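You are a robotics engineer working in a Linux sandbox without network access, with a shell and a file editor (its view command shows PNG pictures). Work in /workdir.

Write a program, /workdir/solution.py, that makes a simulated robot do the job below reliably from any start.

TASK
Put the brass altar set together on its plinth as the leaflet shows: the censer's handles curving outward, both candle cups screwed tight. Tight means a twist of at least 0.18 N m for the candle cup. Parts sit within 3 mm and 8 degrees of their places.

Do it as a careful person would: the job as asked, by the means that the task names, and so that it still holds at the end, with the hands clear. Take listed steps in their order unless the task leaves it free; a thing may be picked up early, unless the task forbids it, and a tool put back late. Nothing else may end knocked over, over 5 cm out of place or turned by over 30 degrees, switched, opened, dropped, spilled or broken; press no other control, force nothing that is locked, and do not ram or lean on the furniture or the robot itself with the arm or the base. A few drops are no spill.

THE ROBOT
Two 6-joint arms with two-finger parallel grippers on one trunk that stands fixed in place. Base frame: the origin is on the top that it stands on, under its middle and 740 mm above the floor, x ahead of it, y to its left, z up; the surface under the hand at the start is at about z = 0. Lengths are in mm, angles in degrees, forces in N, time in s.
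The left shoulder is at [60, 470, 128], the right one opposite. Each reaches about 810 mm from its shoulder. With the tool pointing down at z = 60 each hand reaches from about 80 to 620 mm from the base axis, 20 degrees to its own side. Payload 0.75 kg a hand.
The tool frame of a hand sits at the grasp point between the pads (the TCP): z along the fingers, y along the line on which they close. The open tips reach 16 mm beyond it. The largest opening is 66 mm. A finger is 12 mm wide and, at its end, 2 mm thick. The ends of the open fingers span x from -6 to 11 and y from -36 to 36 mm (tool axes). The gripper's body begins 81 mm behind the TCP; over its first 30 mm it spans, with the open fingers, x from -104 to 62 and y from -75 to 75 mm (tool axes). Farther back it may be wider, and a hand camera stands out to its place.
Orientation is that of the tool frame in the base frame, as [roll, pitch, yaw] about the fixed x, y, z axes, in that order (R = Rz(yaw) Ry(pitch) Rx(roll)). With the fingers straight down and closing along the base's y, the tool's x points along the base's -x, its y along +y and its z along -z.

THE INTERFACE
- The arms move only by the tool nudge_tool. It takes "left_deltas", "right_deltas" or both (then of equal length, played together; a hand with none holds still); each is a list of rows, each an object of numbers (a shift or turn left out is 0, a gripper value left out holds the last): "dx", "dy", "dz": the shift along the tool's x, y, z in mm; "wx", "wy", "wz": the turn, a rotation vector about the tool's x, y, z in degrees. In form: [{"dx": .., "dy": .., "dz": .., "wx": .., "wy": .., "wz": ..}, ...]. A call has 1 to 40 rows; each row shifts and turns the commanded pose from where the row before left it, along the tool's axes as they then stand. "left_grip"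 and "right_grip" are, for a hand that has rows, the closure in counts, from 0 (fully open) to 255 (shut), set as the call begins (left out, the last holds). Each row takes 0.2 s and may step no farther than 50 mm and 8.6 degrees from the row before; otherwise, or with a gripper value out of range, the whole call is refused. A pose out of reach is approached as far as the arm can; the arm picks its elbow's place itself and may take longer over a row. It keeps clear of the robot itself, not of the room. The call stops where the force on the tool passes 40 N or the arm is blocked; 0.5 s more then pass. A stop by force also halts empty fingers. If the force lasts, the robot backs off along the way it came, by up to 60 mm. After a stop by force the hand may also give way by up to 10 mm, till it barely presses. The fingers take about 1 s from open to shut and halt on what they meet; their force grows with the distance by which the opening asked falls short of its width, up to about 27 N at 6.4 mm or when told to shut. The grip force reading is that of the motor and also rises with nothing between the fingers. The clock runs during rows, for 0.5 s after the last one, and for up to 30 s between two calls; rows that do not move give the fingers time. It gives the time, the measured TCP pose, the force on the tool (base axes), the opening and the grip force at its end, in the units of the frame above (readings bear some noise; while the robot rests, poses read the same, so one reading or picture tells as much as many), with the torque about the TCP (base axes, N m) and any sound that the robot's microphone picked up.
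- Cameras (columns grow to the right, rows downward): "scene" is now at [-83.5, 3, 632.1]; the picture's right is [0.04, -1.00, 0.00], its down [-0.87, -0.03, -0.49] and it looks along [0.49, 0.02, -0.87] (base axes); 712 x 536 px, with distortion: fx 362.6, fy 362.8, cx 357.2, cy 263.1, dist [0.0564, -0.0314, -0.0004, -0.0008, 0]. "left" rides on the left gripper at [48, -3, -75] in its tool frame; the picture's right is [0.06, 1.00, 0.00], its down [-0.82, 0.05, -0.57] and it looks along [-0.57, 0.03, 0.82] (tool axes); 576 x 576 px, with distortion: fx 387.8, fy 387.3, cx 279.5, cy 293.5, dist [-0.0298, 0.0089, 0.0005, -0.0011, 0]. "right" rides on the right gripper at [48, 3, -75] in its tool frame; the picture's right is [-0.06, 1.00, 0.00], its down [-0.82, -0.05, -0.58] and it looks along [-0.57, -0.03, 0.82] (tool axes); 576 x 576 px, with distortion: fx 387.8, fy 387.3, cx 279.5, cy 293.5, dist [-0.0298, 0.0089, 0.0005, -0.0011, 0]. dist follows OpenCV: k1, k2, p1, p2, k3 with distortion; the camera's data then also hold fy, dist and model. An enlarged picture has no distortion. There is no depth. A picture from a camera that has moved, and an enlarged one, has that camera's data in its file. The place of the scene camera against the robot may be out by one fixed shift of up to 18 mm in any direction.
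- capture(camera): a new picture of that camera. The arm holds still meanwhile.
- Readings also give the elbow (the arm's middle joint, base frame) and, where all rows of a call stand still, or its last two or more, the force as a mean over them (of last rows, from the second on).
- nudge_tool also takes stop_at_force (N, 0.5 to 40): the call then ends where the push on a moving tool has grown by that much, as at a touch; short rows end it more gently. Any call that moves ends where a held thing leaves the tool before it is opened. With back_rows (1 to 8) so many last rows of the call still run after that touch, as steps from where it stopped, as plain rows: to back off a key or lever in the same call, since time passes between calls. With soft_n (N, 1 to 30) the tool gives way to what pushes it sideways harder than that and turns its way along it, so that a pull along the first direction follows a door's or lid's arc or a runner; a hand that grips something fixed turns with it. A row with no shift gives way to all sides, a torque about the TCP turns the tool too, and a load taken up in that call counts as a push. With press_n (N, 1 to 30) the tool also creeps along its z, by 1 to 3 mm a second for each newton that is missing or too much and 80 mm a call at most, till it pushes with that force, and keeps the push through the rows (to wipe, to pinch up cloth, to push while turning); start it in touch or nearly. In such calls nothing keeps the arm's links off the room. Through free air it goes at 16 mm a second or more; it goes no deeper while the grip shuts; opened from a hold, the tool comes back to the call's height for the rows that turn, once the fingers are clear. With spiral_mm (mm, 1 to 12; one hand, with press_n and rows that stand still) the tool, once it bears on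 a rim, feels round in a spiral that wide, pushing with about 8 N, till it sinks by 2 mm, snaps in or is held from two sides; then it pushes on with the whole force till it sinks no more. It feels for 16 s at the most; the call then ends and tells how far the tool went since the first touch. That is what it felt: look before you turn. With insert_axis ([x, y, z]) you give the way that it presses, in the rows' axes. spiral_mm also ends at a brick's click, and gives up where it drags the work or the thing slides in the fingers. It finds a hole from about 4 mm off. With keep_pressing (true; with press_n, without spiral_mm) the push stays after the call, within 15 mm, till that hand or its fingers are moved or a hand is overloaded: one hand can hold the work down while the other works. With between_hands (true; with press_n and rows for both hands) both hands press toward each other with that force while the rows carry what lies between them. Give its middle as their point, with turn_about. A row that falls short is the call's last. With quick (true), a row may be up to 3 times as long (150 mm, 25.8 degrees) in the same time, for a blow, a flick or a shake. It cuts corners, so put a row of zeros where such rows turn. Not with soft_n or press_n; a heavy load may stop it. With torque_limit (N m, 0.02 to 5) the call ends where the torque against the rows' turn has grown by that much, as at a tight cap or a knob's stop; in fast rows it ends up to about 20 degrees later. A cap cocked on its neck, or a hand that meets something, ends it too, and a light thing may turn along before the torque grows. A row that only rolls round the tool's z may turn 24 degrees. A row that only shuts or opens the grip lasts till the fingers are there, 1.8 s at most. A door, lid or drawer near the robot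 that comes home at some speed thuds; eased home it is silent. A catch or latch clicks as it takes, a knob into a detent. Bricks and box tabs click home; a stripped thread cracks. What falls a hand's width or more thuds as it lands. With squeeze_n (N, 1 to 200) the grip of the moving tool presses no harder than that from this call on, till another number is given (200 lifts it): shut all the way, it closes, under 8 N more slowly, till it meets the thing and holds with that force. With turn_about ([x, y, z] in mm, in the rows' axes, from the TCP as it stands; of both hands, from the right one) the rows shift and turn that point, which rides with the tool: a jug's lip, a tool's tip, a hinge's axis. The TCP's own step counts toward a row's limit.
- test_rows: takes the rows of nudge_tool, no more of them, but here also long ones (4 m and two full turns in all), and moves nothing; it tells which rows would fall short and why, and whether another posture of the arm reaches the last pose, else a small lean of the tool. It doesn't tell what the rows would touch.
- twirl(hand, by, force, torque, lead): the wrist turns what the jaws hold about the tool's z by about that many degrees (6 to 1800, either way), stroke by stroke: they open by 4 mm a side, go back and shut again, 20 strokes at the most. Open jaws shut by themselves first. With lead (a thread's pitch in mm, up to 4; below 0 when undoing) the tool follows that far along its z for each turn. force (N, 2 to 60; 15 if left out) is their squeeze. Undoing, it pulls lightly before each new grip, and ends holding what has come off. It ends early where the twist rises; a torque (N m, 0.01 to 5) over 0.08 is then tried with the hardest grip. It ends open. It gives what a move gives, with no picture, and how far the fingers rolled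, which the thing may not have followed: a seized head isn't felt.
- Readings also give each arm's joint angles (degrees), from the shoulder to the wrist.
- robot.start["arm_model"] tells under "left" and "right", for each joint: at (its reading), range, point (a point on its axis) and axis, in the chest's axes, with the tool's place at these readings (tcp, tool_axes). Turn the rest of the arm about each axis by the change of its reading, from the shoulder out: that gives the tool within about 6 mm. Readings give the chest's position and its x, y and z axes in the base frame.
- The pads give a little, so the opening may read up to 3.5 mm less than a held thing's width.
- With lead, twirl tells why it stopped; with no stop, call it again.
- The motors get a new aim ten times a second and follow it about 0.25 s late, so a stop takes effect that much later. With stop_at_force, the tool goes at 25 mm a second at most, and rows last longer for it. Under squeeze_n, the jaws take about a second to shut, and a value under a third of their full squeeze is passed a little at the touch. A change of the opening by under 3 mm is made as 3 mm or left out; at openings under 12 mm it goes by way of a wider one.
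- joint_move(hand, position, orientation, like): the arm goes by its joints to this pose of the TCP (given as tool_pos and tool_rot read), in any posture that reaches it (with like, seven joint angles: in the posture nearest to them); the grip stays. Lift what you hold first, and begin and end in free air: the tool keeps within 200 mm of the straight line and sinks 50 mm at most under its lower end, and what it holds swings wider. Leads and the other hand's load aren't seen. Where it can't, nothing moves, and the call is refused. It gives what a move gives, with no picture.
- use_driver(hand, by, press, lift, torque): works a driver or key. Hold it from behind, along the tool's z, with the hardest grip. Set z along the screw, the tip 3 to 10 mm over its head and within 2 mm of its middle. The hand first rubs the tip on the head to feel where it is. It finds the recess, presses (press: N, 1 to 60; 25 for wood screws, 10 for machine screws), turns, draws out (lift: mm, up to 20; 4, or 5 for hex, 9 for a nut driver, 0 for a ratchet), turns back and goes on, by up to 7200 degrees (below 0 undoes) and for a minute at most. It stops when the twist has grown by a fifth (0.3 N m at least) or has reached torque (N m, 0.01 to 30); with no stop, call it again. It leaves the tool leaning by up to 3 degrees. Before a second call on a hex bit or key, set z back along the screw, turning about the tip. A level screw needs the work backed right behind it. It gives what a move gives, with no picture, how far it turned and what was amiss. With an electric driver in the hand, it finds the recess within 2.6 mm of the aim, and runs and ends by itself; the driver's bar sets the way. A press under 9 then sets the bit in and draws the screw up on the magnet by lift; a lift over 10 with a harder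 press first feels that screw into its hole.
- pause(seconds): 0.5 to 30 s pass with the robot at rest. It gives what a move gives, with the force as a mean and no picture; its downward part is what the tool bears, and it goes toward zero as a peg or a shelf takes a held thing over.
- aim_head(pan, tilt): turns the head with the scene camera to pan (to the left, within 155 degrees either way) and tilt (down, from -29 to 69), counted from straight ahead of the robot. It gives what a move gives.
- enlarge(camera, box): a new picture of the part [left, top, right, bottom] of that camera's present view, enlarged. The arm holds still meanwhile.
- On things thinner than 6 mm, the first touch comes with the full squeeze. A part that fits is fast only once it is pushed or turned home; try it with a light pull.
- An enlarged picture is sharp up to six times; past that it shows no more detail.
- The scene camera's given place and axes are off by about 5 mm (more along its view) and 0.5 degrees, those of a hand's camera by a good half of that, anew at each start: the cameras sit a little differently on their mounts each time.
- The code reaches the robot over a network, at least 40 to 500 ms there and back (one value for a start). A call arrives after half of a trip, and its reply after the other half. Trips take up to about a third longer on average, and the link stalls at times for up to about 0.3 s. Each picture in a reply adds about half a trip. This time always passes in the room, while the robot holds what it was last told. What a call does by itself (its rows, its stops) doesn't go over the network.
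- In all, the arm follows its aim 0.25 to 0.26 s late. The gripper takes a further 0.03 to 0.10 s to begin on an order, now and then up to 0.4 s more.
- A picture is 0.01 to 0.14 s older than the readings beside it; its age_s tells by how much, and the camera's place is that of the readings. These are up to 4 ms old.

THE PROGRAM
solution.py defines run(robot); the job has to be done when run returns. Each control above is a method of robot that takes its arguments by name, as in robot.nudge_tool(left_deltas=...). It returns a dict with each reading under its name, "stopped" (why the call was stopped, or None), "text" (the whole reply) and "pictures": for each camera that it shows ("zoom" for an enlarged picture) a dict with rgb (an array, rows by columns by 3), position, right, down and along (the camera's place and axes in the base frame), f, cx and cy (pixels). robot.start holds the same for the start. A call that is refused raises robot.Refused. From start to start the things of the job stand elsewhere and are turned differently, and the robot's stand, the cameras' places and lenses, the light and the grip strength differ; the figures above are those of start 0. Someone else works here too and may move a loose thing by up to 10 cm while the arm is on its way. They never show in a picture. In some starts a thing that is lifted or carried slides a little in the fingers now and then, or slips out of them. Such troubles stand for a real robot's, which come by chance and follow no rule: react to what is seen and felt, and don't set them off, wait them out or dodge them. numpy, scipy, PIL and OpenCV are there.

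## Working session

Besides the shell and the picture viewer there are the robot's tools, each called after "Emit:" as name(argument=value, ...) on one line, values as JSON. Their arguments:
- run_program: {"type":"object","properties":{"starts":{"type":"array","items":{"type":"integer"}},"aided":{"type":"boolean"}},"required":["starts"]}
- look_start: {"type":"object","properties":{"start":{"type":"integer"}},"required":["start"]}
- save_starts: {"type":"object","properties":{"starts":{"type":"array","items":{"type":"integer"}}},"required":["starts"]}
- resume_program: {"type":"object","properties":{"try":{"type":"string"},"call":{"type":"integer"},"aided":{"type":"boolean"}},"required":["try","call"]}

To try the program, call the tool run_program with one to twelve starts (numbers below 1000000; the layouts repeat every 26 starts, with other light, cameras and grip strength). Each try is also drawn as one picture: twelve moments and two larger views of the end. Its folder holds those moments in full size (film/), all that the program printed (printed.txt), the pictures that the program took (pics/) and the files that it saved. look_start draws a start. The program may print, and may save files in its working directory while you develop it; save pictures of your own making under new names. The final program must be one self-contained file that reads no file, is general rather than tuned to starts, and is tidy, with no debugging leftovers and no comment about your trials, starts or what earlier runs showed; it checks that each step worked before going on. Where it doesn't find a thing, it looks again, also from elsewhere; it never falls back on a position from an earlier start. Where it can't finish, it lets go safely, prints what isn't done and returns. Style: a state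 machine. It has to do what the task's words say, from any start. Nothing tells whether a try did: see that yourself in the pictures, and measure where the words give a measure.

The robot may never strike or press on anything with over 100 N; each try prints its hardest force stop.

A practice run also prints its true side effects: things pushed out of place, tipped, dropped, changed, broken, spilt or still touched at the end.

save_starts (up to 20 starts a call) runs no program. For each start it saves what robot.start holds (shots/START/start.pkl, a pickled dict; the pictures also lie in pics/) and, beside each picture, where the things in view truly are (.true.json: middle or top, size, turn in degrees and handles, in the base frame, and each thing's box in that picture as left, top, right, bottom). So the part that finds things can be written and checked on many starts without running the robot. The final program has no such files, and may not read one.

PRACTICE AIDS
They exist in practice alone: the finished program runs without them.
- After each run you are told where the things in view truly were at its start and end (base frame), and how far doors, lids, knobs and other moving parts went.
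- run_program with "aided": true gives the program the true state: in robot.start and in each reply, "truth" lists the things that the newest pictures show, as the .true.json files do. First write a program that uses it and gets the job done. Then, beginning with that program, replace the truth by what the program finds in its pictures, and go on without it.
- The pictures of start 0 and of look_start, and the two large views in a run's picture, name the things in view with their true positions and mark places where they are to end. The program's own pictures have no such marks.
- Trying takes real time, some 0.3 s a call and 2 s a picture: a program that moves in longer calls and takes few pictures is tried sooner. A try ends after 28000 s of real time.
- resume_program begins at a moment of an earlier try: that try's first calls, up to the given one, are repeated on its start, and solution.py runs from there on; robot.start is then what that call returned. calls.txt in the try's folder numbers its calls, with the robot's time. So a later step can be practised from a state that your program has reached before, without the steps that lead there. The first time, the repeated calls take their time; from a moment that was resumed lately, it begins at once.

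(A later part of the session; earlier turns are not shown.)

```bash
cd /workdir && cat src/d_arm.py src/b_shapes.py
```

```text
from c_vision import *


# ---------------------------------------------------------------- the arms

class Trouble(Exception):
    """A step did not go as planned."""


UPPER_ARM = np.array([59.55, 0.0, 300.0])
FOREARM, WRIST_TO_TOOL = 300.0, 199.8
JOINT_LIMITS = np.array([(-165, -92, 38, -165, 18, -165), (165, 62, 168, 165, 120, 165)], float)
JOINT_STOPS = JOINT_LIMITS + [[-9], [5.5]]
MOST_TRIM = np.array([0.3, 0.7, 1.0, 0.5, 0.6, 0.5])
ARM_BASE = Mesh("black", lathe([(115, -128), (115, -60), (70, 40)], 12), spacing=15)
UPPER_LINK = Mesh("black", stack([(z, -35, x, -52, 52) for z, x in ((-30, 35), (240, 35), (270, 90), (335, 90))]), spacing=15)
FORE_LINK = Mesh("black", loft([(70, 100, -30), (70, 90, 130), (60, 80, 330)]), spacing=15)

# How far things may be from where they are read: the joints, the shoulder's place and tilt, two lengths, the tool.
LINKAGE_SIGMA = [2.5] * 6 + [2.5] * 3 + [0.6] * 2 + [2.5] * 2 + [1.2] * 3
SLACK_SIGMA = [0.4] * 3 + [0.12] * 3
MOUNT_SIGMA = [2.5, 2.5, 5.0] + [0.3] * 3


def link_poses(joints, lengths=(0.0, 0.0)):
    """The upper arm, the forearm and the tool, seen from the shoulder."""
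    a, s, e, r, p, t = np.moveaxis(joints, -1, 0)
    upper = spin("z", a) @ spin("y", s)
    fore = upper @ shift(UPPER_ARM[0], 0, UPPER_ARM[2] + lengths[0]) @ spin("y", e)
    wrist = fore @ shift(z=FOREARM + lengths[1]) @ spin("z", r) @ spin("y", p) @ spin("z", t)
    return upper, fore, wrist @ shift(z=WRIST_TO_TOOL)


def joints_for(T):
    """The joint angles for tool poses seen from the shoulder; the arm is stretched where they are out of reach."""
    wrist = T[..., :3, 3] - WRIST_TO_TOOL * T[..., :3, 2]
    upper, offset = np.linalg.norm(UPPER_ARM), np.arctan2(UPPER_ARM[0], UPPER_ARM[2])
    bend = np.arccos(np.clip((np.sum(wrist ** 2, axis=-1) - upper ** 2 - FOREARM ** 2) / (2 * upper * FOREARM), -1, 1))
    lean = np.arctan2(np.hypot(wrist[..., 0], wrist[..., 1]), wrist[..., 2])
    lean = lean - np.arctan2(FOREARM * np.sin(bend), upper + FOREARM * np.cos(bend))
    a, s, e = heading(wrist), np.degrees(lean - offset), np.degrees(bend + offset)
    M = inverse(spin("z", a) @ spin("y", s + e)) @ T
    p = np.degrees(np.arccos(np.clip(M[..., 2, 2], -1, 1)))
    return np.stack([a, s, e, heading(M[..., :2, 2]), p, 180 - heading(M[..., 2, :2]) % 360], axis=-1)


def strain(joints):
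    """A cost that grows towards the joints' limits and is infinite beyond them."""
    room = np.minimum(joints - JOINT_LIMITS[0], JOINT_LIMITS[1] - joints)
    cost = np.sum(np.maximum(1 - room / (20, 20, 25, 60, 20, 30), 0) ** 2, axis=-1)
    return np.where(room.min(axis=-1) < 0, np.inf, cost)


class Linkage(Frame):
    """Where the tool is, given the joints' readings and the small errors of the arm."""

    size = len(LINKAGE_SIGMA)

    def __init__(self, shoulder):
        super().__init__(shoulder)
        self.shoulder, self.joints, self.errors = shoulder, np.zeros(6), np.zeros(self.size)

    def poses(self, joints, errors=None):
        errors = self.errors if errors is None else errors
        base = self.shoulder @ from_twist(np.r_[errors[6:11], 0])
        upper, fore, tool = link_poses(joints + errors[:6], errors[11:13])
        return base @ upper, base @ fore, base @ tool @ pose(p=errors[13:])

    def solve(self, T):
        """The readings at which the tool truly has the given poses."""
        base = self.shoulder @ from_twist(np.r_[self.errors[6:11], 0])
        wanted = joints_for(inverse(base) @ T @ pose(p=-self.errors[13:]))
        longer = link_poses(wanted, self.errors[11:13])[2]
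        return 2 * wanted - joints_for(longer) - self.errors[:6]

    def turn(self, joints):
        self.joints, self.T, self.known_levers = joints, self.poses(joints)[2], None

    def move(self, step):
        levers = self.known_levers
        self.errors = self.errors + step
        self.turn(self.joints)
        self.known_levers = levers

    def levers(self):
        if self.known_levers is None:
            moved = np.array([self.poses(self.joints, self.errors + step)[2] for step in np.eye(self.size) * 0.01])
            self.known_levers = to_twist(inverse(self.T) @ moved).T / 0.01
        return self.known_levers


class Arm:
    """One arm: its frames and bodies, and how it is moved despite the play of its joints."""

    def __init__(self, robot, side, belief):
        self.robot, self.side, self.belief = robot, side, belief
        self.shoulder = pose(p=np.add(robot.start["chest position"], robot.start["arm_model"][side]["point"][1]).round())
        self.linkage = Linkage(self.shoulder)
        self.tool = Frame(np.eye(4), self.linkage)
        self.links = [Body(ARM_BASE, self.shoulder), Body(UPPER_LINK, np.eye(4)), Body(FORE_LINK, np.eye(4))]
        self.fingers = [Body(mesh, np.eye(4), self.tool) for mesh in FINGER_ENDS + FINGER_ROOTS]
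        self.bodies = self.links + self.fingers + [Body(HAND, np.eye(4), self.tool)]
        mount = inverse(self.read_pose(robot.start)) @ camera_pose(robot.start["pictures"][side])
        self.camera = Camera(robot, side, mount, self.tool)
        for frame, sigma in ((self.linkage, LINKAGE_SIGMA), (self.tool, SLACK_SIGMA), (self.camera, MOUNT_SIGMA)):
            belief.reset(frame, sigma)
        self.take(robot.start)
        self.aim, self.aim_known = self.joints, False
        self.trim = np.zeros((2, 6))
        self.load, self.shut = None, False

    @property
    def joints(self):
        return self.linkage.joints

    @property
    def pose(self):
        return self.tool.world

    @property
    def pinching(self):
        return self.shut and self.opening > 2

    @property
    def twist(self):
        """The torque that resists a clockwise turn about the vertical, from its share in the wrist's last joint."""
        return np.dot(self.reply[self.side + "_torque"], self.pose[:3, 2]) / self.pose[2, 2]

    def read_pose(self, reply):
        turn = Rotation.from_euler("xyz", reply[self.side + "_tool_rot"], degrees=True)
        return pose(turn.as_matrix(), reply[self.side + "_tool_pos"])

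    def place_fingers(self, opening):
        for finger, sign in zip(self.fingers, (1, -1, 1, -1)):
            finger.T = shift(y=sign * opening / 2)

    def take(self, reply):
        self.reply, self.opening = reply, reply[self.side + "_opening"]
        self.place_fingers(self.opening)
        joints = joints_for(inverse(self.shoulder) @ self.read_pose(reply))
        self.belief.fade(self.tool, np.exp(-np.linalg.norm(joints - self.joints) / 60), SLACK_SIGMA)
        self.linkage.turn(joints)
        self.links[1].T, self.links[2].T, _ = self.linkage.poses(joints)

    def solve(self, T):
        return self.linkage.solve(T @ inverse(self.tool.T))

    def call(self, control, **arguments):
        """Runs one of the robot's controls; a stop or a refusal is trouble."""
        try:
            self.take(getattr(self.robot, control)(**arguments))
        except self.robot.Refused as refusal:
            raise Trouble(f"{control} was refused: {refusal}")
        if self.reply["stopped"]:
            self.aim, self.aim_known = self.joints, False
            raise Trouble(f"the {self.side} arm was stopped: {self.reply['stopped']}")

    def play_band(self, joints):
        """How far the aim leads each joint while it turns backwards, and while it turns forwards."""
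        reach = (spin("y", joints[1])[0, :3] @ UPPER_ARM + FOREARM * np.sin(np.radians(joints[1] + joints[2]))) / 400
        return self.trim + [(-0.12, -0.1 - 2.1 * reach, -0.6, -0.17, -0.27, -0.17),
                            (0.14, 0.55 - 0.85 * reach, 0.3, 0.17, 0.2, 0.15)]

    def regain(self):
        """Gives the arm an absolute aim where it stands, since rows only add to the last aim."""
        aim = self.joints + self.play_band(self.joints).mean(0)
        T = self.shoulder @ link_poses(aim)[2]
        with suppress(Trouble):
            self.call("joint_move", hand=self.side, position=T[:3, 3].tolist(), like=self.reply[self.side + "_joint angles"],
                      orientation=Rotation.from_matrix(T[:3, :3]).as_euler("xyz", degrees=True).tolist())
            self.aim = aim
        self.aim_known = True

    def follow(self, path, still=1):
        """Takes the joints through the given readings, one to a row, and tells which way each went last."""
        if not self.aim_known:
            self.regain()
        aims, last, lead, ways = [self.aim], self.joints, self.aim - self.joints, np.zeros(6, int)
        for joints in path:
            moving = np.abs(joints - last) > 0.04
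            ways, last = np.where(moving, np.sign(joints - last), ways), np.where(moving, joints, last)
            backwards, forwards = self.play_band(joints)
            aim = joints + np.select([ways > 0, ways < 0], [forwards, backwards], lead)
            distance, angle = gap(*link_poses(np.array([aims[-1], aim]))[2])
            aims += list(np.linspace(aims[-1], aim, 2 + int(max(distance / 42, angle / 7.5)))[1:])
        poses = link_poses(np.array(aims + aims[-1:] * still))[2]
        rows = [dict(zip(("dx", "dy", "dz", "wx", "wy", "wz"), row))
                for row in to_twist(inverse(poses[:-1]) @ poses[1:]).tolist()]
        for first in range(0, len(rows), 40):
            self.call("nudge_tool", **{self.side + "_deltas": rows[first:first + 40]})
            self.aim = aims[min(first + 40, len(aims) - 1)]
        if gap(*link_poses(np.array([self.joints, last]))[2])[0] > 25:
            self.aim_known = False
            raise Trouble(f"the {self.side} arm has not followed its way")
        return ways

    def line(self, start, goal, pace):
        """Readings that take the tool straight from one pose to another, so many millimetres apart."""
        distance, angle = gap(start, goal)
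        steps = 1 + int(max(distance, 4 * angle) / pace)
        return self.solve(np.array([blend(start, goal, f) for f in np.arange(1, steps + 1) / steps]))

    @staticmethod
    def sweep(corners, pace, ease=True):
        """Readings that lead through corners, the tool at most so many millimetres apart, gently at both ends."""
        dense = np.vstack([np.linspace(a, b, 12, endpoint=False) for a, b in zip(corners, corners[1:])] + [corners[-1]])
        poses = link_poses(dense)[2]
        distance, angle = gap(poses[:-1], poses[1:])
        steps = np.maximum.reduce([distance, 4.5 * angle, 4.5 * np.abs(np.diff(dense, axis=0)).max(1)])
        along = np.r_[0, np.cumsum(steps)]
        ramp = np.cumsum(np.minimum(pace, (4 if ease else pace) * 1.7 ** np.arange(200.0).clip(0, 20)))
        half = np.r_[ramp[ramp < along[-1] / 2 - 2], along[-1] / 2]
        places = np.r_[half, along[-1] - half[-2::-1], along[-1]]
        return np.array([np.interp(places, along, column) for column in dense.T]).T

    def can_glide(self, start, goal):
        path = self.line(start, goal, 5)
        return np.all((path > JOINT_STOPS[0]) & (path < JOINT_STOPS[1]))

    def backed(self, T, distance):
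        """The tool pose drawn back along the fingers, by the distance or as far as the joints allow."""
        poses = (T @ shift(z=-back) for back in np.arange(distance, 0, -8))
        return next((goal for goal in poses if self.can_glide(T, goal)), T)

    def glide(self, goal, pace=4.0, free=True):
        """Moves the tool straight to a pose; in free air, what it misses by improves the play bands."""
        if not self.can_glide(blend(self.pose, goal, 0.8), goal):
            raise Trouble(f"the {self.side} arm cannot go straight there")
        path = self.line(self.pose, goal, pace)
        ways = self.follow(path)
        if free:
            self.trim += np.clip(path[-1] - self.joints, -1, 1) * np.where(ways == [[-1], [1]], 0.4, 0.15 * np.abs(ways))
            self.trim = np.clip(self.trim, -MOST_TRIM, MOST_TRIM)

    def settle(self, goal, point=PINCH, tolerance=0.5, tries=6):
        """Glides until a point of the tool is close enough to where the goal has it, and tells how close."""
        for attempt in range(tries + 1):
            miss = apply(goal, point) - apply(self.pose, point)
            miss = np.linalg.norm(miss * (1, 1, 0.3))
            if attempt == tries or miss < tolerance * (1 + 0.15 * attempt) and gap(goal, self.pose)[1] < 1:
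                return miss
            self.glide(goal)

    def grip(self, opening):
        counts, self.shut = int(np.clip(255 * (1 - opening / FULL_OPENING), 0, 255)), opening == 0
        self.call("nudge_tool", **{self.side + "_deltas": [{"dx": 0.0}], self.side + "_grip": counts})
from a_geometry import *


# ---------------------------------------------------------------- the gripper

FULL_OPENING = 66.0
FINGERTIP = 16.0
PINCH = np.array([2.5, 0.0, 10.0])
# Sections of a finger, with y counted from its pad, and the boxes of the hand, as (z, x, x, y, y).
FINGER_SECTIONS = np.array([(-72, -19, 19, 6, 26), (-52, -27, 28, 5.5, 26), (-32, -19.5, 17.3, 4.7, 23),
                            (-5, -9.7, 12, 2, 11), (FINGERTIP, -2.1, 7.9, 0, 1.5)])
HAND_BOXES = np.array([[(z, x0, x1, -y, y) for z in span] for span, x0, x1, y in [
    ((-105, -72), -20, 20, 75), ((-135, -80), -42, 32, 35), ((-95, -68), 36, 63, 16),
    ((-143, -91), -119, -40, 26), ((-200, -135), -36, 36, 36)]], float)
BOTH_FINGERS = FINGER_SECTIONS, FINGER_SECTIONS[:, [0, 1, 2, 4, 3]] * (1, 1, 1, -1, -1)
FINGER_ROOTS = [Mesh("black", stack(sections[:3]), spacing=5) for sections in BOTH_FINGERS]
FINGER_ENDS = [Mesh("black", stack(sections[2:])) for sections in BOTH_FINGERS]
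HAND = Mesh("black", *map(stack, HAND_BOXES), spacing=8)


def opening_for(width):
    return min(width + 14, FULL_OPENING)


def finger_distances(points, closed, opened):
    """How far points in tool axes lie from the room that the fingers sweep between two openings."""
    x, y, z = points[..., 0], np.abs(points[..., 1]), points[..., 2]
    x0, x1, y0, y1 = (np.interp(z, FINGER_SECTIONS[:, 0], column) for column in FINGER_SECTIONS.T[1:])
    return box_distances(np.maximum(x0 - x, x - x1), np.maximum(closed / 2 + y0 - y, y - opened / 2 - y1),
                         np.maximum(FINGER_SECTIONS[0, 0] - z, z - FINGERTIP))


def hand_distances(points):
    """How far points in tool axes lie from the gripper's body."""
    x, y, z = points[..., 0], np.abs(points[..., 1]), points[..., 2]
    return np.min([box_distances(np.maximum(x0 - x, x - x1), y - y1, np.maximum(z0 - z, z - z1))
                   for (z0, x0, x1, _, y1), (z1, *_) in HAND_BOXES], axis=0)


def box_distances(*beyond):
    """The signed distance from a box, given how far a point lies beyond its faces on each axis."""
    return np.sqrt(sum(np.maximum(d, 0) ** 2 for d in beyond)) + np.minimum(np.max(beyond, axis=0), 0)


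# ---------------------------------------------------------------- the things on the table

FRAME_PITCH = 135.0
LUG_PITCH = 59.25


def plinth_frame(x, length):
    return loft([(length + 11.3, 63.3, 24), (length + 11.3, 63.3, 30), (length + 4.2, 56.2, 30),
                 (length + 1.2, 53.2, 28.5), (length + 1.2, 53.2, 24.01)], x)


def socket(x, outer, bottom, top, inner, depth):
    return loft([(outer, outer, bottom), (outer, outer, top), (inner + 2.4, inner + 2.4, top),
                 (inner, inner, top - 1.2), (inner, inner, top - depth)], x)


# Where and along which line the fingers close, on what width, at what cost, and how far their tips pass the point.
Pinch = namedtuple("Pinch", "point closing width cost overlap", defaults=(0, 6))
Grasps = namedtuple("Grasps", "poses widths costs")
Handovers = namedtuple("Handovers", "gives takes turns costs")
X_AXIS, Y_AXIS = (1, 0, 0), (0, 1, 0)
UPRIGHT, UPSIDE_DOWN = np.eye(4), spin("y", 180)


class Kind:
    """A kind of thing: its shape, its symmetry, where it can be pinched and how it can lie."""

    def __init__(self, name, count, mesh, symmetry, pinches=(), steady=(UPRIGHT,), fallen=()):
        self.name, self.count, self.mesh, self.pinches = name, count, mesh, pinches
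        self.round = symmetry is None
        self.copies = spin("z", np.linspace(0, 360, symmetry or 24, endpoint=False))
        self.steady, self.fallen = ([self.settled(T) for T in rests] for rests in (steady, fallen))

    def settled(self, T):
        """The thing turned as in T and lying on the table with its middle over the origin."""
        x, y, _ = apply(T, self.mesh.middle)
        return shift(-x, -y, -apply(T, self.mesh.vertices)[:, 2].min()) @ T

    @cached_property
    def grasps(self):
        """The tool poses, in the part's frame, that the open hand can reach and at which only the pads touch it."""
        found = []
        for pinch, side, angle in itertools.product(self.pinches, (1, -1), range(0, 360, 10)):
            y = side * unit(pinch.closing)
            z = rot(y * angle) @ unit(np.cross(y, np.cross(y, UP)))
            T = pose(np.array([np.cross(y, z), y, z]).T, pinch.point) @ shift(-PINCH[0], 0, pinch.overlap - FINGERTIP)
            points, opened = apply(inverse(T), self.mesh.cloud), opening_for(pinch.width)
            if (finger_distances(points, pinch.width, pinch.width).min() > -0.3 and hand_distances(points).min() > 10
                    and all(finger_distances(points + back * UP, opened, opened).min() > 2.5 for back in (10, 25, 45))):
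                found.append((T, pinch.width, pinch.cost))
        return Grasps(*map(np.array, zip(*found)))

    @cached_property
    def handovers(self):
        """Pairs of grasps, the second from above, that two hands can have at once, with the part's turn between."""
        poses, widths, costs = self.grasps
        turns = spin("z", [90, 270]) if self.round else self.copies
        found = []
        gives, takes = np.flatnonzero(costs < 1), np.flatnonzero((costs < 1) & (poses[:, 2, 2] < -0.8))
        for give, take, turn in itertools.product(gives, takes, turns):
            T = inverse(poses[take]) @ inverse(turn) @ poses[give]
            if abs(T[1, 1]) < 0.1 and T[2, 2] < 0.2 and (give + take) % 2 == 0:
                fingers = np.vstack([mesh.cloud + (0, sign * y / 2, 0) for y in (widths[give], opening_for(widths[give]))
                                     for mesh, sign in zip(FINGER_ENDS + FINGER_ROOTS, (1, -1, 1, -1))])
                fingers, hand = apply(T, fingers[::3]), apply(T, HAND.cloud[::3])
                room = finger_distances(np.vstack([fingers, hand]), widths[take], opening_for(widths[take])).min()
                if room > 5 and min(hand_distances(hand).min() - 15, hand_distances(fingers).min()) > 15:
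                    found.append((give, take, turn, 5 / room))
        return Handovers(*map(np.array, zip(*found))) if found else None


PLINTH = Kind("plinth", 1, Mesh(
    "red wood", slab(370, 110, 24, 5), plinth_frame(-FRAME_PITCH, 52), plinth_frame(0, 72),
    plinth_frame(FRAME_PITCH, 52), spacing=4), 2)

BLOCK = Kind("handle block", 1, Mesh(
    "light wood", slab(110, 50, 10, 1), *(socket(x, 20.4, 10, 24, 9.9, 13) for x in (-28.2, 28.2))), 2)

LEAFLET = Kind("leaflet", 1, Mesh(
    "paper", stack([(0, -213, 213, -96, 96), (265, -213, 213, -76, -72)]), spacing=12), 1)

FOOT = Kind("candlestick foot", 2, Mesh(
    "brass", loft([(52, 52, 0), (52, 52, 16)]), lathe([(24, 16), (21.6, 21), (10.6, 26.8), (9, 33.5)], 32),
    lathe([(2.9, 33.5), (2.9, 107.5), (1.9, 109)], 16)),
    4, [Pinch((0, 0, 48), Y_AXIS, 6), Pinch((0, 0, 48), (1, 1, 0), 6, 0.1)],
    [UPRIGHT], [spin("y", 90), spin("y", 104.6)])

STAND = Kind("censer stand", 1, Mesh(
    "brass", loft([(72, 52, 0), (72, 52, 15.7), (48.2, 36.3, 26), (48.2, 36.3, 38), (40.2, 28.2, 38), (37.2, 25.2, 36.5),
                   (37.2, 25.2, 26)])),
    2, [Pinch((0, 0, 33), Y_AXIS, 36), Pinch((0, 0, 33), X_AXIS, 48, 0.3), Pinch((0, 0, 8), Y_AXIS, 52, 1)],
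    [UPRIGHT], [UPSIDE_DOWN, spin("x", 90), spin("y", 90)])

BOWL = Kind("censer bowl", 1, Mesh(
    "brass", loft([(36, 24, 0), (36, 24, 12), (48, 36, 12), (83, 51.6, 23.5), (94.3, 56.2, 36.3), (94.3, 56.2, 72),
                   (90.2, 52.1, 72), (90.2, 52.1, 36)]),
    *(socket(x, 16.1, 34.4, 54, 9.7, 16) for x in (-LUG_PITCH, LUG_PITCH)),
    *(loft([(5, 12, 34.4), (5, 12, 53.5)], x) for x in (-49.3, 49.3))),
    2, [Pinch((0, 0, 58), Y_AXIS, 56)],
    [UPRIGHT], [UPSIDE_DOWN, spin("x", 90)])

LID = Kind("censer lid", 1, Mesh(
    "brass", loft([(88, 49, 0), (88, 49, 6), (96, 57.8, 6), (96, 57.8, 8.9), (59, 35.6, 23.2), (22, 20.4, 29.1)]),
    lathe([(5.9, 29.1), (5.9, 35.2), (9.4, 39.1), (9.6, 48), (0.9, 60.4)])),
    2, [Pinch((0, 0, 44), rot(UP * a) @ Y_AXIS, 19) for a in (0, 45, 90, 135)],
    [UPRIGHT], [spin("x", 151), spin("y", 133)])

HANDLE = Kind("censer handle", 2, Mesh(
    "brass", loft([(9, 9, 0), (9, 9, 16)]),
    bent_bar([((5.7, 16), (-5.7, 16)), ((5.9, 46), (-5.7, 49)), ((18.8, 60.1), (10.5, 67)), ((26.1, 60.5), (25.2, 67.9))], 11.6)),
    1, [Pinch((0, 0, 26), X_AXIS, 11.5, overlap=4), Pinch((4, 0, 53), Y_AXIS, 12), Pinch((0, 0, 38), X_AXIS, 11.5, 1, 4),
        Pinch((0, 0, 7), X_AXIS, 9, 1.5, 3), Pinch((7.8, 0, 56), (0.73, 0, -0.68), 10.8, 1.5, 4)],
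    [spin("x", 90), spin("x", -90)], [])

STEM = Kind("candlestick stem", 2, Mesh(
    "brass", tube([(4.55, 0), (10.6, 0), (10.25, 4.2), (8, 8), (11.8, 18), (12.8, 28), (11.8, 38), (8, 48),
                   (10.25, 51.8), (10.6, 56), (4.55, 56), (3.5, 55), (3.5, 1)])),
    None, [Pinch((0, 0, 29), Y_AXIS, 25.3)],
    [UPRIGHT], [spin("y", 94)])

DISH = Kind("drip dish", 2, Mesh(
    "brass", tube([(4.5, 0), (9, 0), (9, 5.9), (29, 5.9), (29, 16), (26.4, 16), (26.4, 7.4), (3.5, 7.9), (3.5, 1)], 40)),
    None, [Pinch((0, 0, 11), Y_AXIS, 58)],
    [UPRIGHT], [UPSIDE_DOWN])

CUP = Kind("candle cup", 2, Mesh(
    "brass", lathe([(3.2, 12), (3.2, 1.1), (4.3, 0), (8.8, 0), (8.8, 13), (13.15, 18), (13.15, 36), (10.15, 36), (10.15, 20)])),
    None, [Pinch((0, 0, 26), Y_AXIS, 26.6)],
    [spin("y", 76), UPRIGHT], [UPSIDE_DOWN, spin("y", 90)])

# A place takes one part of a kind. Its seat is given in the frame of the place that bears it
# (None for the plinth), and the part enters it from above over the given depth.
Place = namedtuple("Place", "kind bearer seat depth")
PLACES = {
    "first foot": Place(FOOT, None, shift(-FRAME_PITCH, 0, 24), 6),
    "second foot": Place(FOOT, None, shift(FRAME_PITCH, 0, 24), 6),
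    "stand": Place(STAND, None, shift(z=24), 6),
    "bowl": Place(BOWL, "stand", shift(z=26), 12),
    "lid": Place(LID, "bowl", shift(z=66), 6),
    "first handle": Place(HANDLE, "bowl", shift(-LUG_PITCH, 0, 38) @ spin("z", 180), 16),
    "second handle": Place(HANDLE, "bowl", shift(LUG_PITCH, 0, 38), 16),
    "first stem": Place(STEM, "first foot", shift(z=33.5), 75.5),
    "second stem": Place(STEM, "second foot", shift(z=33.5), 75.5),
    "first dish": Place(DISH, "first foot", shift(z=89.5), 19.5),
    "second dish": Place(DISH, "second foot", shift(z=89.5), 19.5),
    "first cup": Place(CUP, "first foot", shift(z=100.4), 8.6),
    "second cup": Place(CUP, "second foot", shift(z=100.4), 8.6),
}
# A cup's seat is where its thread begins; screwed tight, it sits this much lower.
THREAD = 2.9
PARTS = [FOOT, STAND, BOWL, LID, HANDLE, STEM, DISH, CUP]
```

```bash
cd /workdir && cat src/c_vision.py
```

```text
from b_shapes import *


# ---------------------------------------------------------------- frames and how well they are known

class Frame:
    """A pose relative to a parent frame."""

    size = 6

    def __init__(self, T, parent=None):
        self.T, self.parent = T, parent

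    def move(self, step):
        self.T = self.T @ from_twist(step)

    def levers(self):
        """The twists of the frame that a unit step in each of its unknowns brings about."""
        return np.eye(6)

    def chain(self):
        return [self] + (self.parent.chain() if self.parent else [])

    @property
    def world(self):
        return self.parent.world @ self.T if self.parent else self.T


class Body(Frame):
    """A frame with a shape."""

    def __init__(self, mesh, T, parent=None):
        super().__init__(T, parent)
        self.mesh = mesh

    @property
    def middle(self):
        return apply(self.world, self.mesh.middle)


class Belief:
    """The joint uncertainty of all frames that pictures can correct."""

    def __init__(self):
        self.slots, self.covariance = {}, np.zeros((0, 0))

    def reset(self, frame, sigma, axes=None):
        """Starts the frame's uncertainty anew."""
        if frame not in self.slots:
            self.slots[frame] = np.arange(frame.size) + len(self.covariance)
            self.covariance = np.pad(self.covariance, (0, frame.size))
        slot = self.slots[frame]
        self.covariance[slot, :] = self.covariance[:, slot] = 0
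        self.loosen(frame, sigma, axes)

    def loosen(self, frame, sigma, axes=None):
        """Adds uncertainty: mm along and degrees about the axes of a pose in the world, or the frame's own."""
        spread = np.diag(np.asarray(sigma, float))
        if axes is not None:
            T = inverse(frame.world) @ axes
            R, swept = T[:3, :3], np.radians(np.cross(T[:3, 3], T[:3, :3].T)).T
            spread = np.block([[R, swept], [np.zeros((3, 3)), R]]) @ spread
        self.covariance[np.ix_(self.slots[frame], self.slots[frame])] += spread @ spread.T

    def fade(self, frame, keep, sigma):
        """Keeps only a share of what is known of a frame that wanders about its parent."""
        frame.T = from_twist(to_twist(frame.T) * keep)
        self.covariance[self.slots[frame], :] *= keep
        self.covariance[:, self.slots[frame]] *= keep
        self.loosen(frame, np.sqrt(1 - keep ** 2) * np.asarray(sigma))

    def forget(self, frame):
        kept = np.setdiff1d(np.arange(len(self.covariance)), self.slots.pop(frame))
        self.covariance = self.covariance[np.ix_(kept, kept)]
        self.slots = {other: np.searchsorted(kept, slot) for other, slot in self.slots.items()}

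    def move(self, step):
        for frame, slot in self.slots.items():
            frame.move(step[slot])

    def save(self):
        return dict(self.slots), self.covariance.copy(), [dict(vars(frame)) for frame in self.slots]

    def restore(self, saved):
        self.slots, self.covariance = dict(saved[0]), saved[1].copy()
        for frame, state in zip(self.slots, saved[2]):
            vars(frame).update(state)

    def levers(self, body, camera, points, slopes):
        """How the unknowns move points of a body, relative to a camera, along the given directions."""
        J = np.zeros((len(points), len(self.covariance)))
        carrying, viewing = body.chain(), camera.chain()
        for frame in set(carrying) ^ set(viewing):
            if frame in self.slots:
                T = frame.world
                turning = np.radians(np.cross(points - T[:3, 3], slopes))
                J[:, self.slots[frame]] = np.c_[slopes @ T[:3, :3], turning @ T[:3, :3]] @ frame.levers()
                J[:, self.slots[frame]] *= 1 if frame in carrying else -1
        return J

    def doubt(self, body, other):
        """How far a body may be from where it is taken to be, relative to another frame."""
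        J = self.levers(body, other, np.tile(body.middle, (3, 1)), np.eye(3))
        return np.sqrt(np.linalg.eigvalsh(J @ self.covariance @ J.T)[-1])


# ---------------------------------------------------------------- pictures

TABLE = np.array([(-130, -680), (730, 680)])


def on_table(points, border=0):
    """Which points lie over the part of the table on which things can be."""
    return np.all((points[..., :2] > TABLE[0] + border) & (points[..., :2] < TABLE[1] - border), axis=-1)


def camera_pose(picture):
    axes = np.array([picture["right"], picture["down"], picture["along"]], float).T
    return pose(orthonormal(axes), picture["position"])


def lens_matrix(picture):
    return np.array([[picture["f"], 0, picture["cx"]], [0, picture.get("fy", picture["f"]), picture["cy"]], [0, 0, 1.0]])


class View:
    """An undistorted picture, the camera that took it and the frame from which it was taken."""

    def __init__(self, picture, camera):
        K = lens_matrix(picture)
        self.camera = self.frame = camera
        self.focal, self.centre = K.diagonal()[:2], K[:2, 2]
        rgb = np.ascontiguousarray(picture["rgb"], np.uint8)
        self.size = np.array(rgb.shape[1::-1])
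        if picture.get("dist") is not None:
            maps = cv2.initUndistortRectifyMap(K, np.asarray(picture["dist"], float), None, K,
                                               rgb.shape[1::-1], cv2.CV_32FC1)
            rgb = cv2.remap(rgb, *maps, cv2.INTER_CUBIC, borderMode=cv2.BORDER_REPLICATE)
        self.rgb = cv2.GaussianBlur(rgb.astype(np.float32), (0, 0), 0.6)

    def pixels(self, points):
        """Pixels of points given in the camera's frame."""
        return points[..., :2] / np.maximum(points[..., 2:], 1.0) * self.focal + self.centre

    def project(self, points):
        return self.pixels(apply(inverse(self.frame.world), points))

    def scale(self, point):
        """Pixels to the millimetre at a point."""
        return self.focal[0] / max(apply(inverse(self.frame.world), point)[2], 1.0)

    def rays(self, pixels):
        flat = (np.asarray(pixels, float) - self.centre) / self.focal
        return np.concatenate([flat, np.ones(flat.shape[:-1] + (1,))], axis=-1)

    def on_level(self, pixels, z):
        """Where the lines of sight through the pixels reach the height z."""
        T = self.frame.world
        d = self.rays(pixels) @ T[:3, :3].T
        return T[:3, 3] + d * (z - T[2, 3]) / np.minimum(d[..., 2:], -1e-3)

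    def holds(self, pixels, border=0):
        return np.all((pixels >= border) & (pixels <= self.size - 1 - border), axis=-1)

    def shows(self, body):
        """Whether a fair part of a body, or a large patch of it, lies in the picture."""
        points = apply(inverse(self.frame.world) @ body.world, body.mesh.sparse)
        share = np.mean(self.holds(self.pixels(points)) & (points[:, 2] > 20))
        return share > min(0.5, (25 / body.mesh.radius) ** 2)

    def sample(self, pixels):
        return cv2.remap(self.rgb, pixels.astype(np.float32), None, cv2.INTER_LINEAR, borderMode=cv2.BORDER_REPLICATE)

    @cached_property
    def tones(self):
        """For each material a map from -1 to 1 of how much a pixel looks like it."""
        logs = np.log(np.maximum(self.rgb, 0) + 12)
        red, yellow = logs[..., 0] - logs[..., 1], logs[..., 1] - logs[..., 2]
        columns, rows = np.mgrid[4:self.size[0]:8, 4:self.size[1]:8].reshape(2, -1)
        table = on_table(self.on_level(np.c_[columns, rows], 0)) & (red + yellow < -0.2)[rows, columns]
        if table.sum() > 100:
            red = red - np.median(red[rows, columns][table]) - 0.21
            yellow = yellow - np.median(yellow[rows, columns][table]) - 0.17
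        brass = (yellow - 0.6 * red - 0.27) / 0.12
        glare = (self.rgb[..., :2].min(2) - 225) / 30
        maps = {"brass": np.maximum(brass, np.minimum(glare, 0.4)),
                "red wood": np.minimum(red - 0.17, red - yellow - 0.12) / 0.1,
                "light wood": np.minimum(np.minimum(red - 0.08, yellow - 0.12), 0.15 - np.abs(yellow - red - 0.03)) / 0.06,
                "grey": (0.22 - np.abs(red + yellow - 0.11)) / 0.1,
                "paper": np.minimum((0.3 - np.abs(red + yellow - 0.11)) / 0.1, logs.mean(2) * 3 - 12.5)}
        return {material: np.clip(tone, -1, 1) for material, tone in maps.items()}

    def cast(self, bodies, pixels):
        """For each pixel the index of the nearest body (-1 for none) and its depth."""
        rays = self.rays(pixels).astype(np.float32)
        nearness, index = np.full(len(rays), 1e-6, np.float32), np.full(len(rays), -1)
        to_camera = inverse(self.frame.world)
        for k, body in enumerate(bodies):
            vertices = apply(to_camera @ body.world, body.mesh.vertices)
            if vertices[:, 2].max() < 1:
                continue
            outline = self.pixels(vertices)
            near = np.flatnonzero(np.all((pixels >= outline.min(0)) & (pixels <= outline.max(0)), axis=1))
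            if not len(near):
                continue
            a, b, c = vertices[body.mesh.faces.T]
            planes = np.array([np.cross(b, c), np.cross(c, a), np.cross(a, b)])
            volume = np.sum(planes[0] * a, axis=1)
            front = volume < -1e-3
            if not front.any():
                continue
            planes = (planes[:, front] / volume[front, None]).astype(np.float32)
            u, v, w = planes @ rays[near].T
            found = ((u + v + w) * (np.minimum(np.minimum(u, v), w) >= 0)).max(0)
            nearer = found > nearness[near]
            nearness[near[nearer]], index[near[nearer]] = found[nearer], k
        return index, 1 / nearness

    def paint(self, canvas, mesh, T, value, zoom=1.0, corner=(0, 0)):
        """Fills the silhouette of a mesh on a canvas that shows the picture, zoomed, from a corner on."""
        T = inverse(self.frame.world) @ T
        vertices = apply(T, mesh.vertices)
        front = np.sum((mesh.normals @ T[:3, :3].T) * vertices[mesh.faces[:, 0]], axis=1) < 0
        faces = mesh.faces[front & (vertices[mesh.faces, 2].min(1) > 10)]
        pixels = (self.pixels(vertices) + 0.5) * zoom - 0.5 - corner
        for triangle in np.round(np.clip(pixels, -3e4, 3e4) * 8).astype(np.int32)[faces]:
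            cv2.fillConvexPoly(canvas, triangle, value, cv2.LINE_8, 3)

    def hiding(self, body, bodies):
        """The bodies that may cover the given one or be taken for it."""
        eye = self.frame.world[:3, 3]
        distance = np.linalg.norm(body.middle - eye)
        return [other for other in bodies if other is not body and (
            other.mesh.material == body.mesh.material
            or other.mesh.material in ("black", "brass") and np.linalg.norm(other.middle - eye) < distance + 20)]


class Camera(Frame):
    """The frame of one of the robot's cameras, and its pictures."""

    def __init__(self, robot, name, T, parent):
        super().__init__(T, parent)
        self.robot, self.name = robot, name
        lens = robot.start["pictures"][name]
        self.matrix, self.distortion = lens_matrix(lens), np.asarray(lens.get("dist", np.zeros(5)), float)
        self.resolution = np.array(lens["rgb"].shape[1::-1])

    def view(self):
        return View(self.robot.capture(camera=self.name)["pictures"][self.name], self)

    def closeup(self, point, radius):
        """An enlarged view of what lies within a radius of a point."""
        seen = np.maximum(apply(inverse(self.world), point), (-np.inf, -np.inf, 1.0))
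        flat = np.clip(seen / seen[2], -1.2, 1.2)
        middle = cv2.projectPoints(flat[None], np.zeros(3), np.zeros(3), self.matrix, self.distortion)[0].ravel()
        half = np.clip(radius * self.matrix[0, 0] * np.linalg.norm(flat) / seen[2], 48, self.resolution.min() / 2 - 1)
        middle = np.clip(middle, half, self.resolution - half)
        box = [int(v) for v in np.r_[middle - half, middle + half]]
        return View(self.robot.enlarge(camera=self.name, box=box)["pictures"]["zoom"], self)


class Evidence:
    """A view's tone of one material, zoomed, and without an opinion where certain bodies are."""

    def __init__(self, view, material, hiding, zoom):
        self.view, self.zoom = view, zoom
        self.tone = cv2.resize(view.tones[material], None, fx=zoom, fy=zoom, interpolation=cv2.INTER_AREA)
        hidden = np.zeros(self.tone.shape, np.uint8)
        for body in hiding:
            view.paint(hidden, body.mesh, body.world, 1, zoom)
        self.tone[cv2.dilate(hidden, np.ones((3, 3))) > 0] = 0

    def blobs(self, least):
        """The pixels, in the view, of each patch on the table that is larger than so many square millimetres."""
        count, labels = cv2.connectedComponents((self.tone > 0.45).astype(np.uint8))
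        blobs = []
        for label in np.flatnonzero(np.bincount(labels.ravel())[1:] > 5) + 1:
            pixels = (np.argwhere(labels == label)[:, ::-1] + 0.5) / self.zoom - 0.5
            point = self.view.on_level(pixels.mean(0), 20)
            if on_table(point) and len(pixels) > least * (self.view.scale(point) * self.zoom) ** 2:
                blobs.append(pixels)
        return sorted(blobs, key=len, reverse=True)

    def match(self, mesh, T, window):
        """Slides a silhouette about by up to so many pixels: its best score, 2 at most, and its offset there."""
        window = int(window * self.zoom) + 1
        pixels = self.view.project(apply(T, mesh.vertices)) * self.zoom
        low, high = (np.clip(p, -window, np.array(self.tone.shape[::-1]) + window).astype(int)
                     for p in (pixels.min(0), pixels.max(0)))
        corner, size = low - 5, high - low + 11
        inside = np.zeros(size[::-1], np.uint8)
        self.view.paint(inside, mesh, T, 1, self.zoom, corner)
        if not inside.any():
            return 0.0, np.zeros(2)
        ring = cv2.dilate(inside, np.ones((7, 7))) - inside
        template = (inside / inside.sum() - ring / max(ring.sum(), 1)).astype(np.float32)
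        patch = cv2.warpAffine(self.tone, np.c_[np.eye(2), window - corner], tuple(map(int, size + 2 * window)))
        _, score, _, best = cv2.minMaxLoc(cv2.matchTemplate(patch, template, cv2.TM_CCORR))
        return score, (np.array(best) - window) / self.zoom


# ---------------------------------------------------------------- fitting shapes to pictures

# The mix of the logarithms of red, green and blue by which a material stands out from the others.
STANDS_OUT = {"brass": (0, 1, -1), "red wood": (1, -1, 0), "light wood": (1, 0, -1), "paper": (1, 0, -0.5),
              "black": (-0.3, -0.25, -0.25)}
# Rounded, varnished edges mirror the table, which blurs the outline by so many millimetres.
OUTLINE_BLUR = {"red wood": 0.6, "light wood": 0.4}
Marks = namedtuple("Marks", "view body points normals targets weights outline found")


def edge_samples(view, body, bodies, spacing=5.0):
    """Visible points on a body's edges, their normals in the picture, and which of them are outline."""
    mesh = body.mesh
    T = inverse(view.frame.world) @ body.world
    vertices = apply(T, mesh.vertices)
    front = (np.sum((mesh.normals @ T[:3, :3].T) * vertices[mesh.faces[:, 0]], axis=1) < 0)[mesh.sides]
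    drawn = (front[:, 0] != front[:, 1]) | (mesh.creased & front.all(1))
    edges = mesh.edges[drawn & (vertices[mesh.edges, 2].min(1) > 15)]
    ends = view.pixels(vertices[edges])
    lengths = np.linalg.norm(ends[:, 1] - ends[:, 0], axis=1)
    total = np.cumsum(lengths)
    places = np.arange(spacing / 2, lengths.sum(), max(spacing, lengths.sum() / 1200))
    k = np.searchsorted(total, places)
    along = 1 - (total[k] - places) / lengths[k]
    a, b = vertices[edges[k].T]
    points = a + (b - a) * (along * a[:, 2] / (along * a[:, 2] + (1 - along) * b[:, 2]))[:, None]
    normals = unit(ends[k, 1] - ends[k, 0])[:, ::-1] * (1, -1)
    inside = view.holds(view.pixels(points), 5)
    points, normals = points[inside], normals[inside]
    pixels = view.pixels(points)
    index, depth = view.cast(bodies, np.vstack([pixels, pixels + 1.5 * normals, pixels - 1.5 * normals]))
    index, depth = index.reshape(3, -1), depth.reshape(3, -1)
    alike = np.array([other.mesh.material in (mesh.material, "black") for other in bodies] + [False])[index[1:]]
    mine = index[1:] == bodies.index(body)
    covered = (~mine & (depth[1:] < points[:, 2] - 4)).any(0)
    visible = (depth[0] > points[:, 2] - 0.7) & mine.any(0) & ~covered
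    normals = np.where((alike[0] & ~alike[1])[:, None], -normals, normals)
    return apply(inverse(T), points[visible]), normals[visible], (alike[0] != alike[1])[visible]


def agreed_offsets(strength, offsets, normals, reach):
    """The offsets along the normals that come from the one shift which lays most edges on steps."""
    line = np.linspace(-reach, reach, 2 * int(min(2 * reach, 12)) + 1)
    shifts = np.stack(np.meshgrid(line, line), axis=-1).reshape(-1, 2)
    columns = np.clip(np.round((normals @ shifts.T - offsets[0]) * 2), 0, len(offsets) - 1).astype(int)
    scores = np.take_along_axis(strength, columns, axis=1).sum(0)
    return normals @ shifts[np.argmax(scores * (1 - 0.15 * np.sum(shifts ** 2, axis=1) / reach ** 2))]


def find_edges(view, body, samples, reach):
    """Looks along the normals of a body's edges for the matching steps in the picture."""
    points, normals, outline = samples
    if not len(points):
        return None
    material, scale = body.mesh.material, view.scale(apply(body.world, points.mean(0)))
    pixels = view.project(apply(body.world, points))
    steps = np.arange(-np.ceil(reach) - 4, np.ceil(reach) + 4.1, 0.5)
    line = pixels[:, None] + normals[:, None] * steps[:, None]
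    tangent = (normals[:, ::-1] * (1, -1))[:, None]
    colours = sum(view.sample(line + tangent * t) for t in (-1.5, 0, 1.5)) / 3
    logs = np.log(colours + 12)
    ratio = logs @ np.array(STANDS_OUT[material], np.float32)
    drop = (ratio[:, :-6] - ratio[:, 6:]) / 0.22
    change = np.linalg.norm(logs[:, :-4] - logs[:, 4:], axis=2)[:, 1:-1] / 0.22
    strength = np.maximum(np.where(outline[:, None], drop, change), 0)
    offsets = steps[3:-3]
    blur = 0.4 ** 2 + (scale * np.where(outline, OUTLINE_BLUR.get(material, 0.15), 0.15)) ** 2
    trust = np.where(outline, 1.0, 0.4) / blur
    apart = offsets - agreed_offsets(np.sqrt(strength) * np.sqrt(trust[:, None]), offsets, normals, reach)[:, None]
    peak = np.zeros(strength.shape, bool)
    peak[:, 1:-1] = (strength[:, 1:-1] >= strength[:, :-2]) & (strength[:, 1:-1] > strength[:, 2:])
    window = np.where(outline, np.maximum(0.7 * reach, 4 * np.sqrt(blur)), 2.0)[:, None]
    score = np.tanh(strength / 1.5) * np.exp(-0.5 * (apart / window) ** 2) * peak * (np.abs(apart) <= window)
    best, rows = score.argmax(1), np.arange(len(points))
    found = (score[rows, best] > 0) & (strength[rows, best] > 0.55)

    # The edge lies where the colour changes fastest; a parabola gives the fraction of a pixel.
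    patch = colours[rows[:, None], np.clip(best[:, None] + 3 + np.arange(-5, 6), 0, len(steps) - 1)]
    slope = np.einsum("nkc,nc->nk", patch[:, 2:] - patch[:, :-2], unit(patch[:, 8] - patch[:, 2]))
    top = slope[:, 2:-2].argmax(1) + 2
    before, middle, after = (slope[rows, top + d] for d in (-1, 0, 1))
    fraction = np.clip(0.5 * (before - after) / np.minimum(before - 2 * middle + after, -1e-6), -1, 1)
    offset = offsets[best] + 0.5 * (top - 4 + fraction)

    # Neighbouring points share their errors, so the outline and the inner edges count as a limited number of them.
    weights = found * np.tanh(strength[rows, best] / 1.5) * (outline | (reach < 10 and material != "black"))
    weights *= trust / (1 + np.where(outline, weights[outline].sum(), weights[~outline].sum()) / 30)
    return Marks(view, body, points, normals, pixels + normals * offset[:, None], weights, outline, found)


def misses(marks):
    """How far, in pixels, each edge point lies from the step that was found for it."""
    return np.sum((marks.view.project(apply(marks.body.world, marks.points)) - marks.targets) * marks.normals, axis=1)


class Fit:
    """Corrects a belief until the edges of bodies match the views: each sighting is a view and a body."""

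    def __init__(self, belief, sightings, bodies, reach=None):
        self.belief = belief
        self.prior = np.linalg.inv(belief.covariance)
        self.moved = np.zeros(len(self.prior))
        reach = reach or self.align(sightings, bodies)
        for reach in [r for r in (30, 20, 12, 7, 4, 3, 2.5) if r <= reach]:
            marks = (find_edges(view, body, edge_samples(view, body, bodies), reach) for view, body in sightings)
            self.marks = [m for m in marks if m]
            for tolerance in (reach, reach * 0.6, reach * 0.45):
                information = self.adjust(tolerance)
        belief.covariance = np.linalg.inv(information)
        self.surprise = np.sqrt(self.moved @ self.prior @ self.moved)

    def move(self, step):
        self.belief.move(step)
        self.moved += step

    def levers(self, view, body, points, directions):
        """How many pixels the unknowns move points of a body along directions in the picture."""
        camera, points = view.frame.world, apply(body.world, points)
        seen = apply(inverse(camera), points)
        slopes = directions * view.focal / np.maximum(seen[:, 2:], 20)
        slopes = np.c_[slopes, -np.sum(slopes * seen[:, :2], axis=1) / np.maximum(seen[:, 2], 20)]
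        return self.belief.levers(body, view.frame, points, slopes @ camera[:3, :3].T)

    def align(self, sightings, bodies):
        """Slides uncertain bodies onto their colours, and tells how far their edges may still be out."""
        covariance = self.belief.covariance.copy()

        def spread(view, body, point):
            J = self.levers(view, body, np.array([point, point]), np.eye(2))
            return J, J @ covariance @ J.T

        for view, body in sightings:
            J, S = spread(view, body, body.mesh.middle)
            window = 3.5 * np.sqrt(np.linalg.eigvalsh(S)[-1])
            if window > 10 and body.mesh.material in view.tones:
                size = body.mesh.radius * view.scale(body.middle)
                evidence = Evidence(view, body.mesh.material, view.hiding(body, bodies), min(1.0, 60 / size))
                score, offset = evidence.match(body.mesh, body.world, min(window, 200))
                if score > 0.4:
                    gain = covariance @ J.T @ np.linalg.inv(S + np.eye(2) * (1.5 + 0.02 * size) ** 2)
                    self.move(gain @ offset)
                    covariance -= gain @ J @ covariance
        variances = [np.trace(spread(view, body, corner)[1]) for view, body in sightings
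                     for corner in (body.mesh.low, body.mesh.high)]
        return max(7, 3 * np.sqrt(max(variances, default=0)))

    def adjust(self, tolerance):
        """One robust least-squares step."""
        information, pull = self.prior.copy(), self.prior @ self.moved
        for marks in self.marks:
            J = self.levers(marks.view, marks.body, marks.points, marks.normals)
            used = np.flatnonzero(J.any(0))
            J, miss = J[:, used], misses(marks)
            weights = marks.weights / (1 + (miss / tolerance) ** 2) ** 2
            information[np.ix_(used, used)] += J.T @ (J * weights[:, None])
            pull[used] += J.T @ (miss * weights)
        self.move(-np.linalg.solve(information, pull))
        return information

    def agreement(self, body=None, view=None):
        """The share of outline points that the pictures bear out, and how many there are."""
        chosen = [m for m in self.marks if body in (None, m.body) and view in (None, m.view)]
        hits = sum(np.sum(m.outline & m.found & (np.abs(misses(m)) < 1.0 + m.view.scale(m.body.middle) *
                                                 2 * OUTLINE_BLUR.get(m.body.mesh.material, 0.15))) for m in chosen)
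        count = sum(np.sum(m.outline) for m in chosen)
        return hits / max(count, 1), count
```

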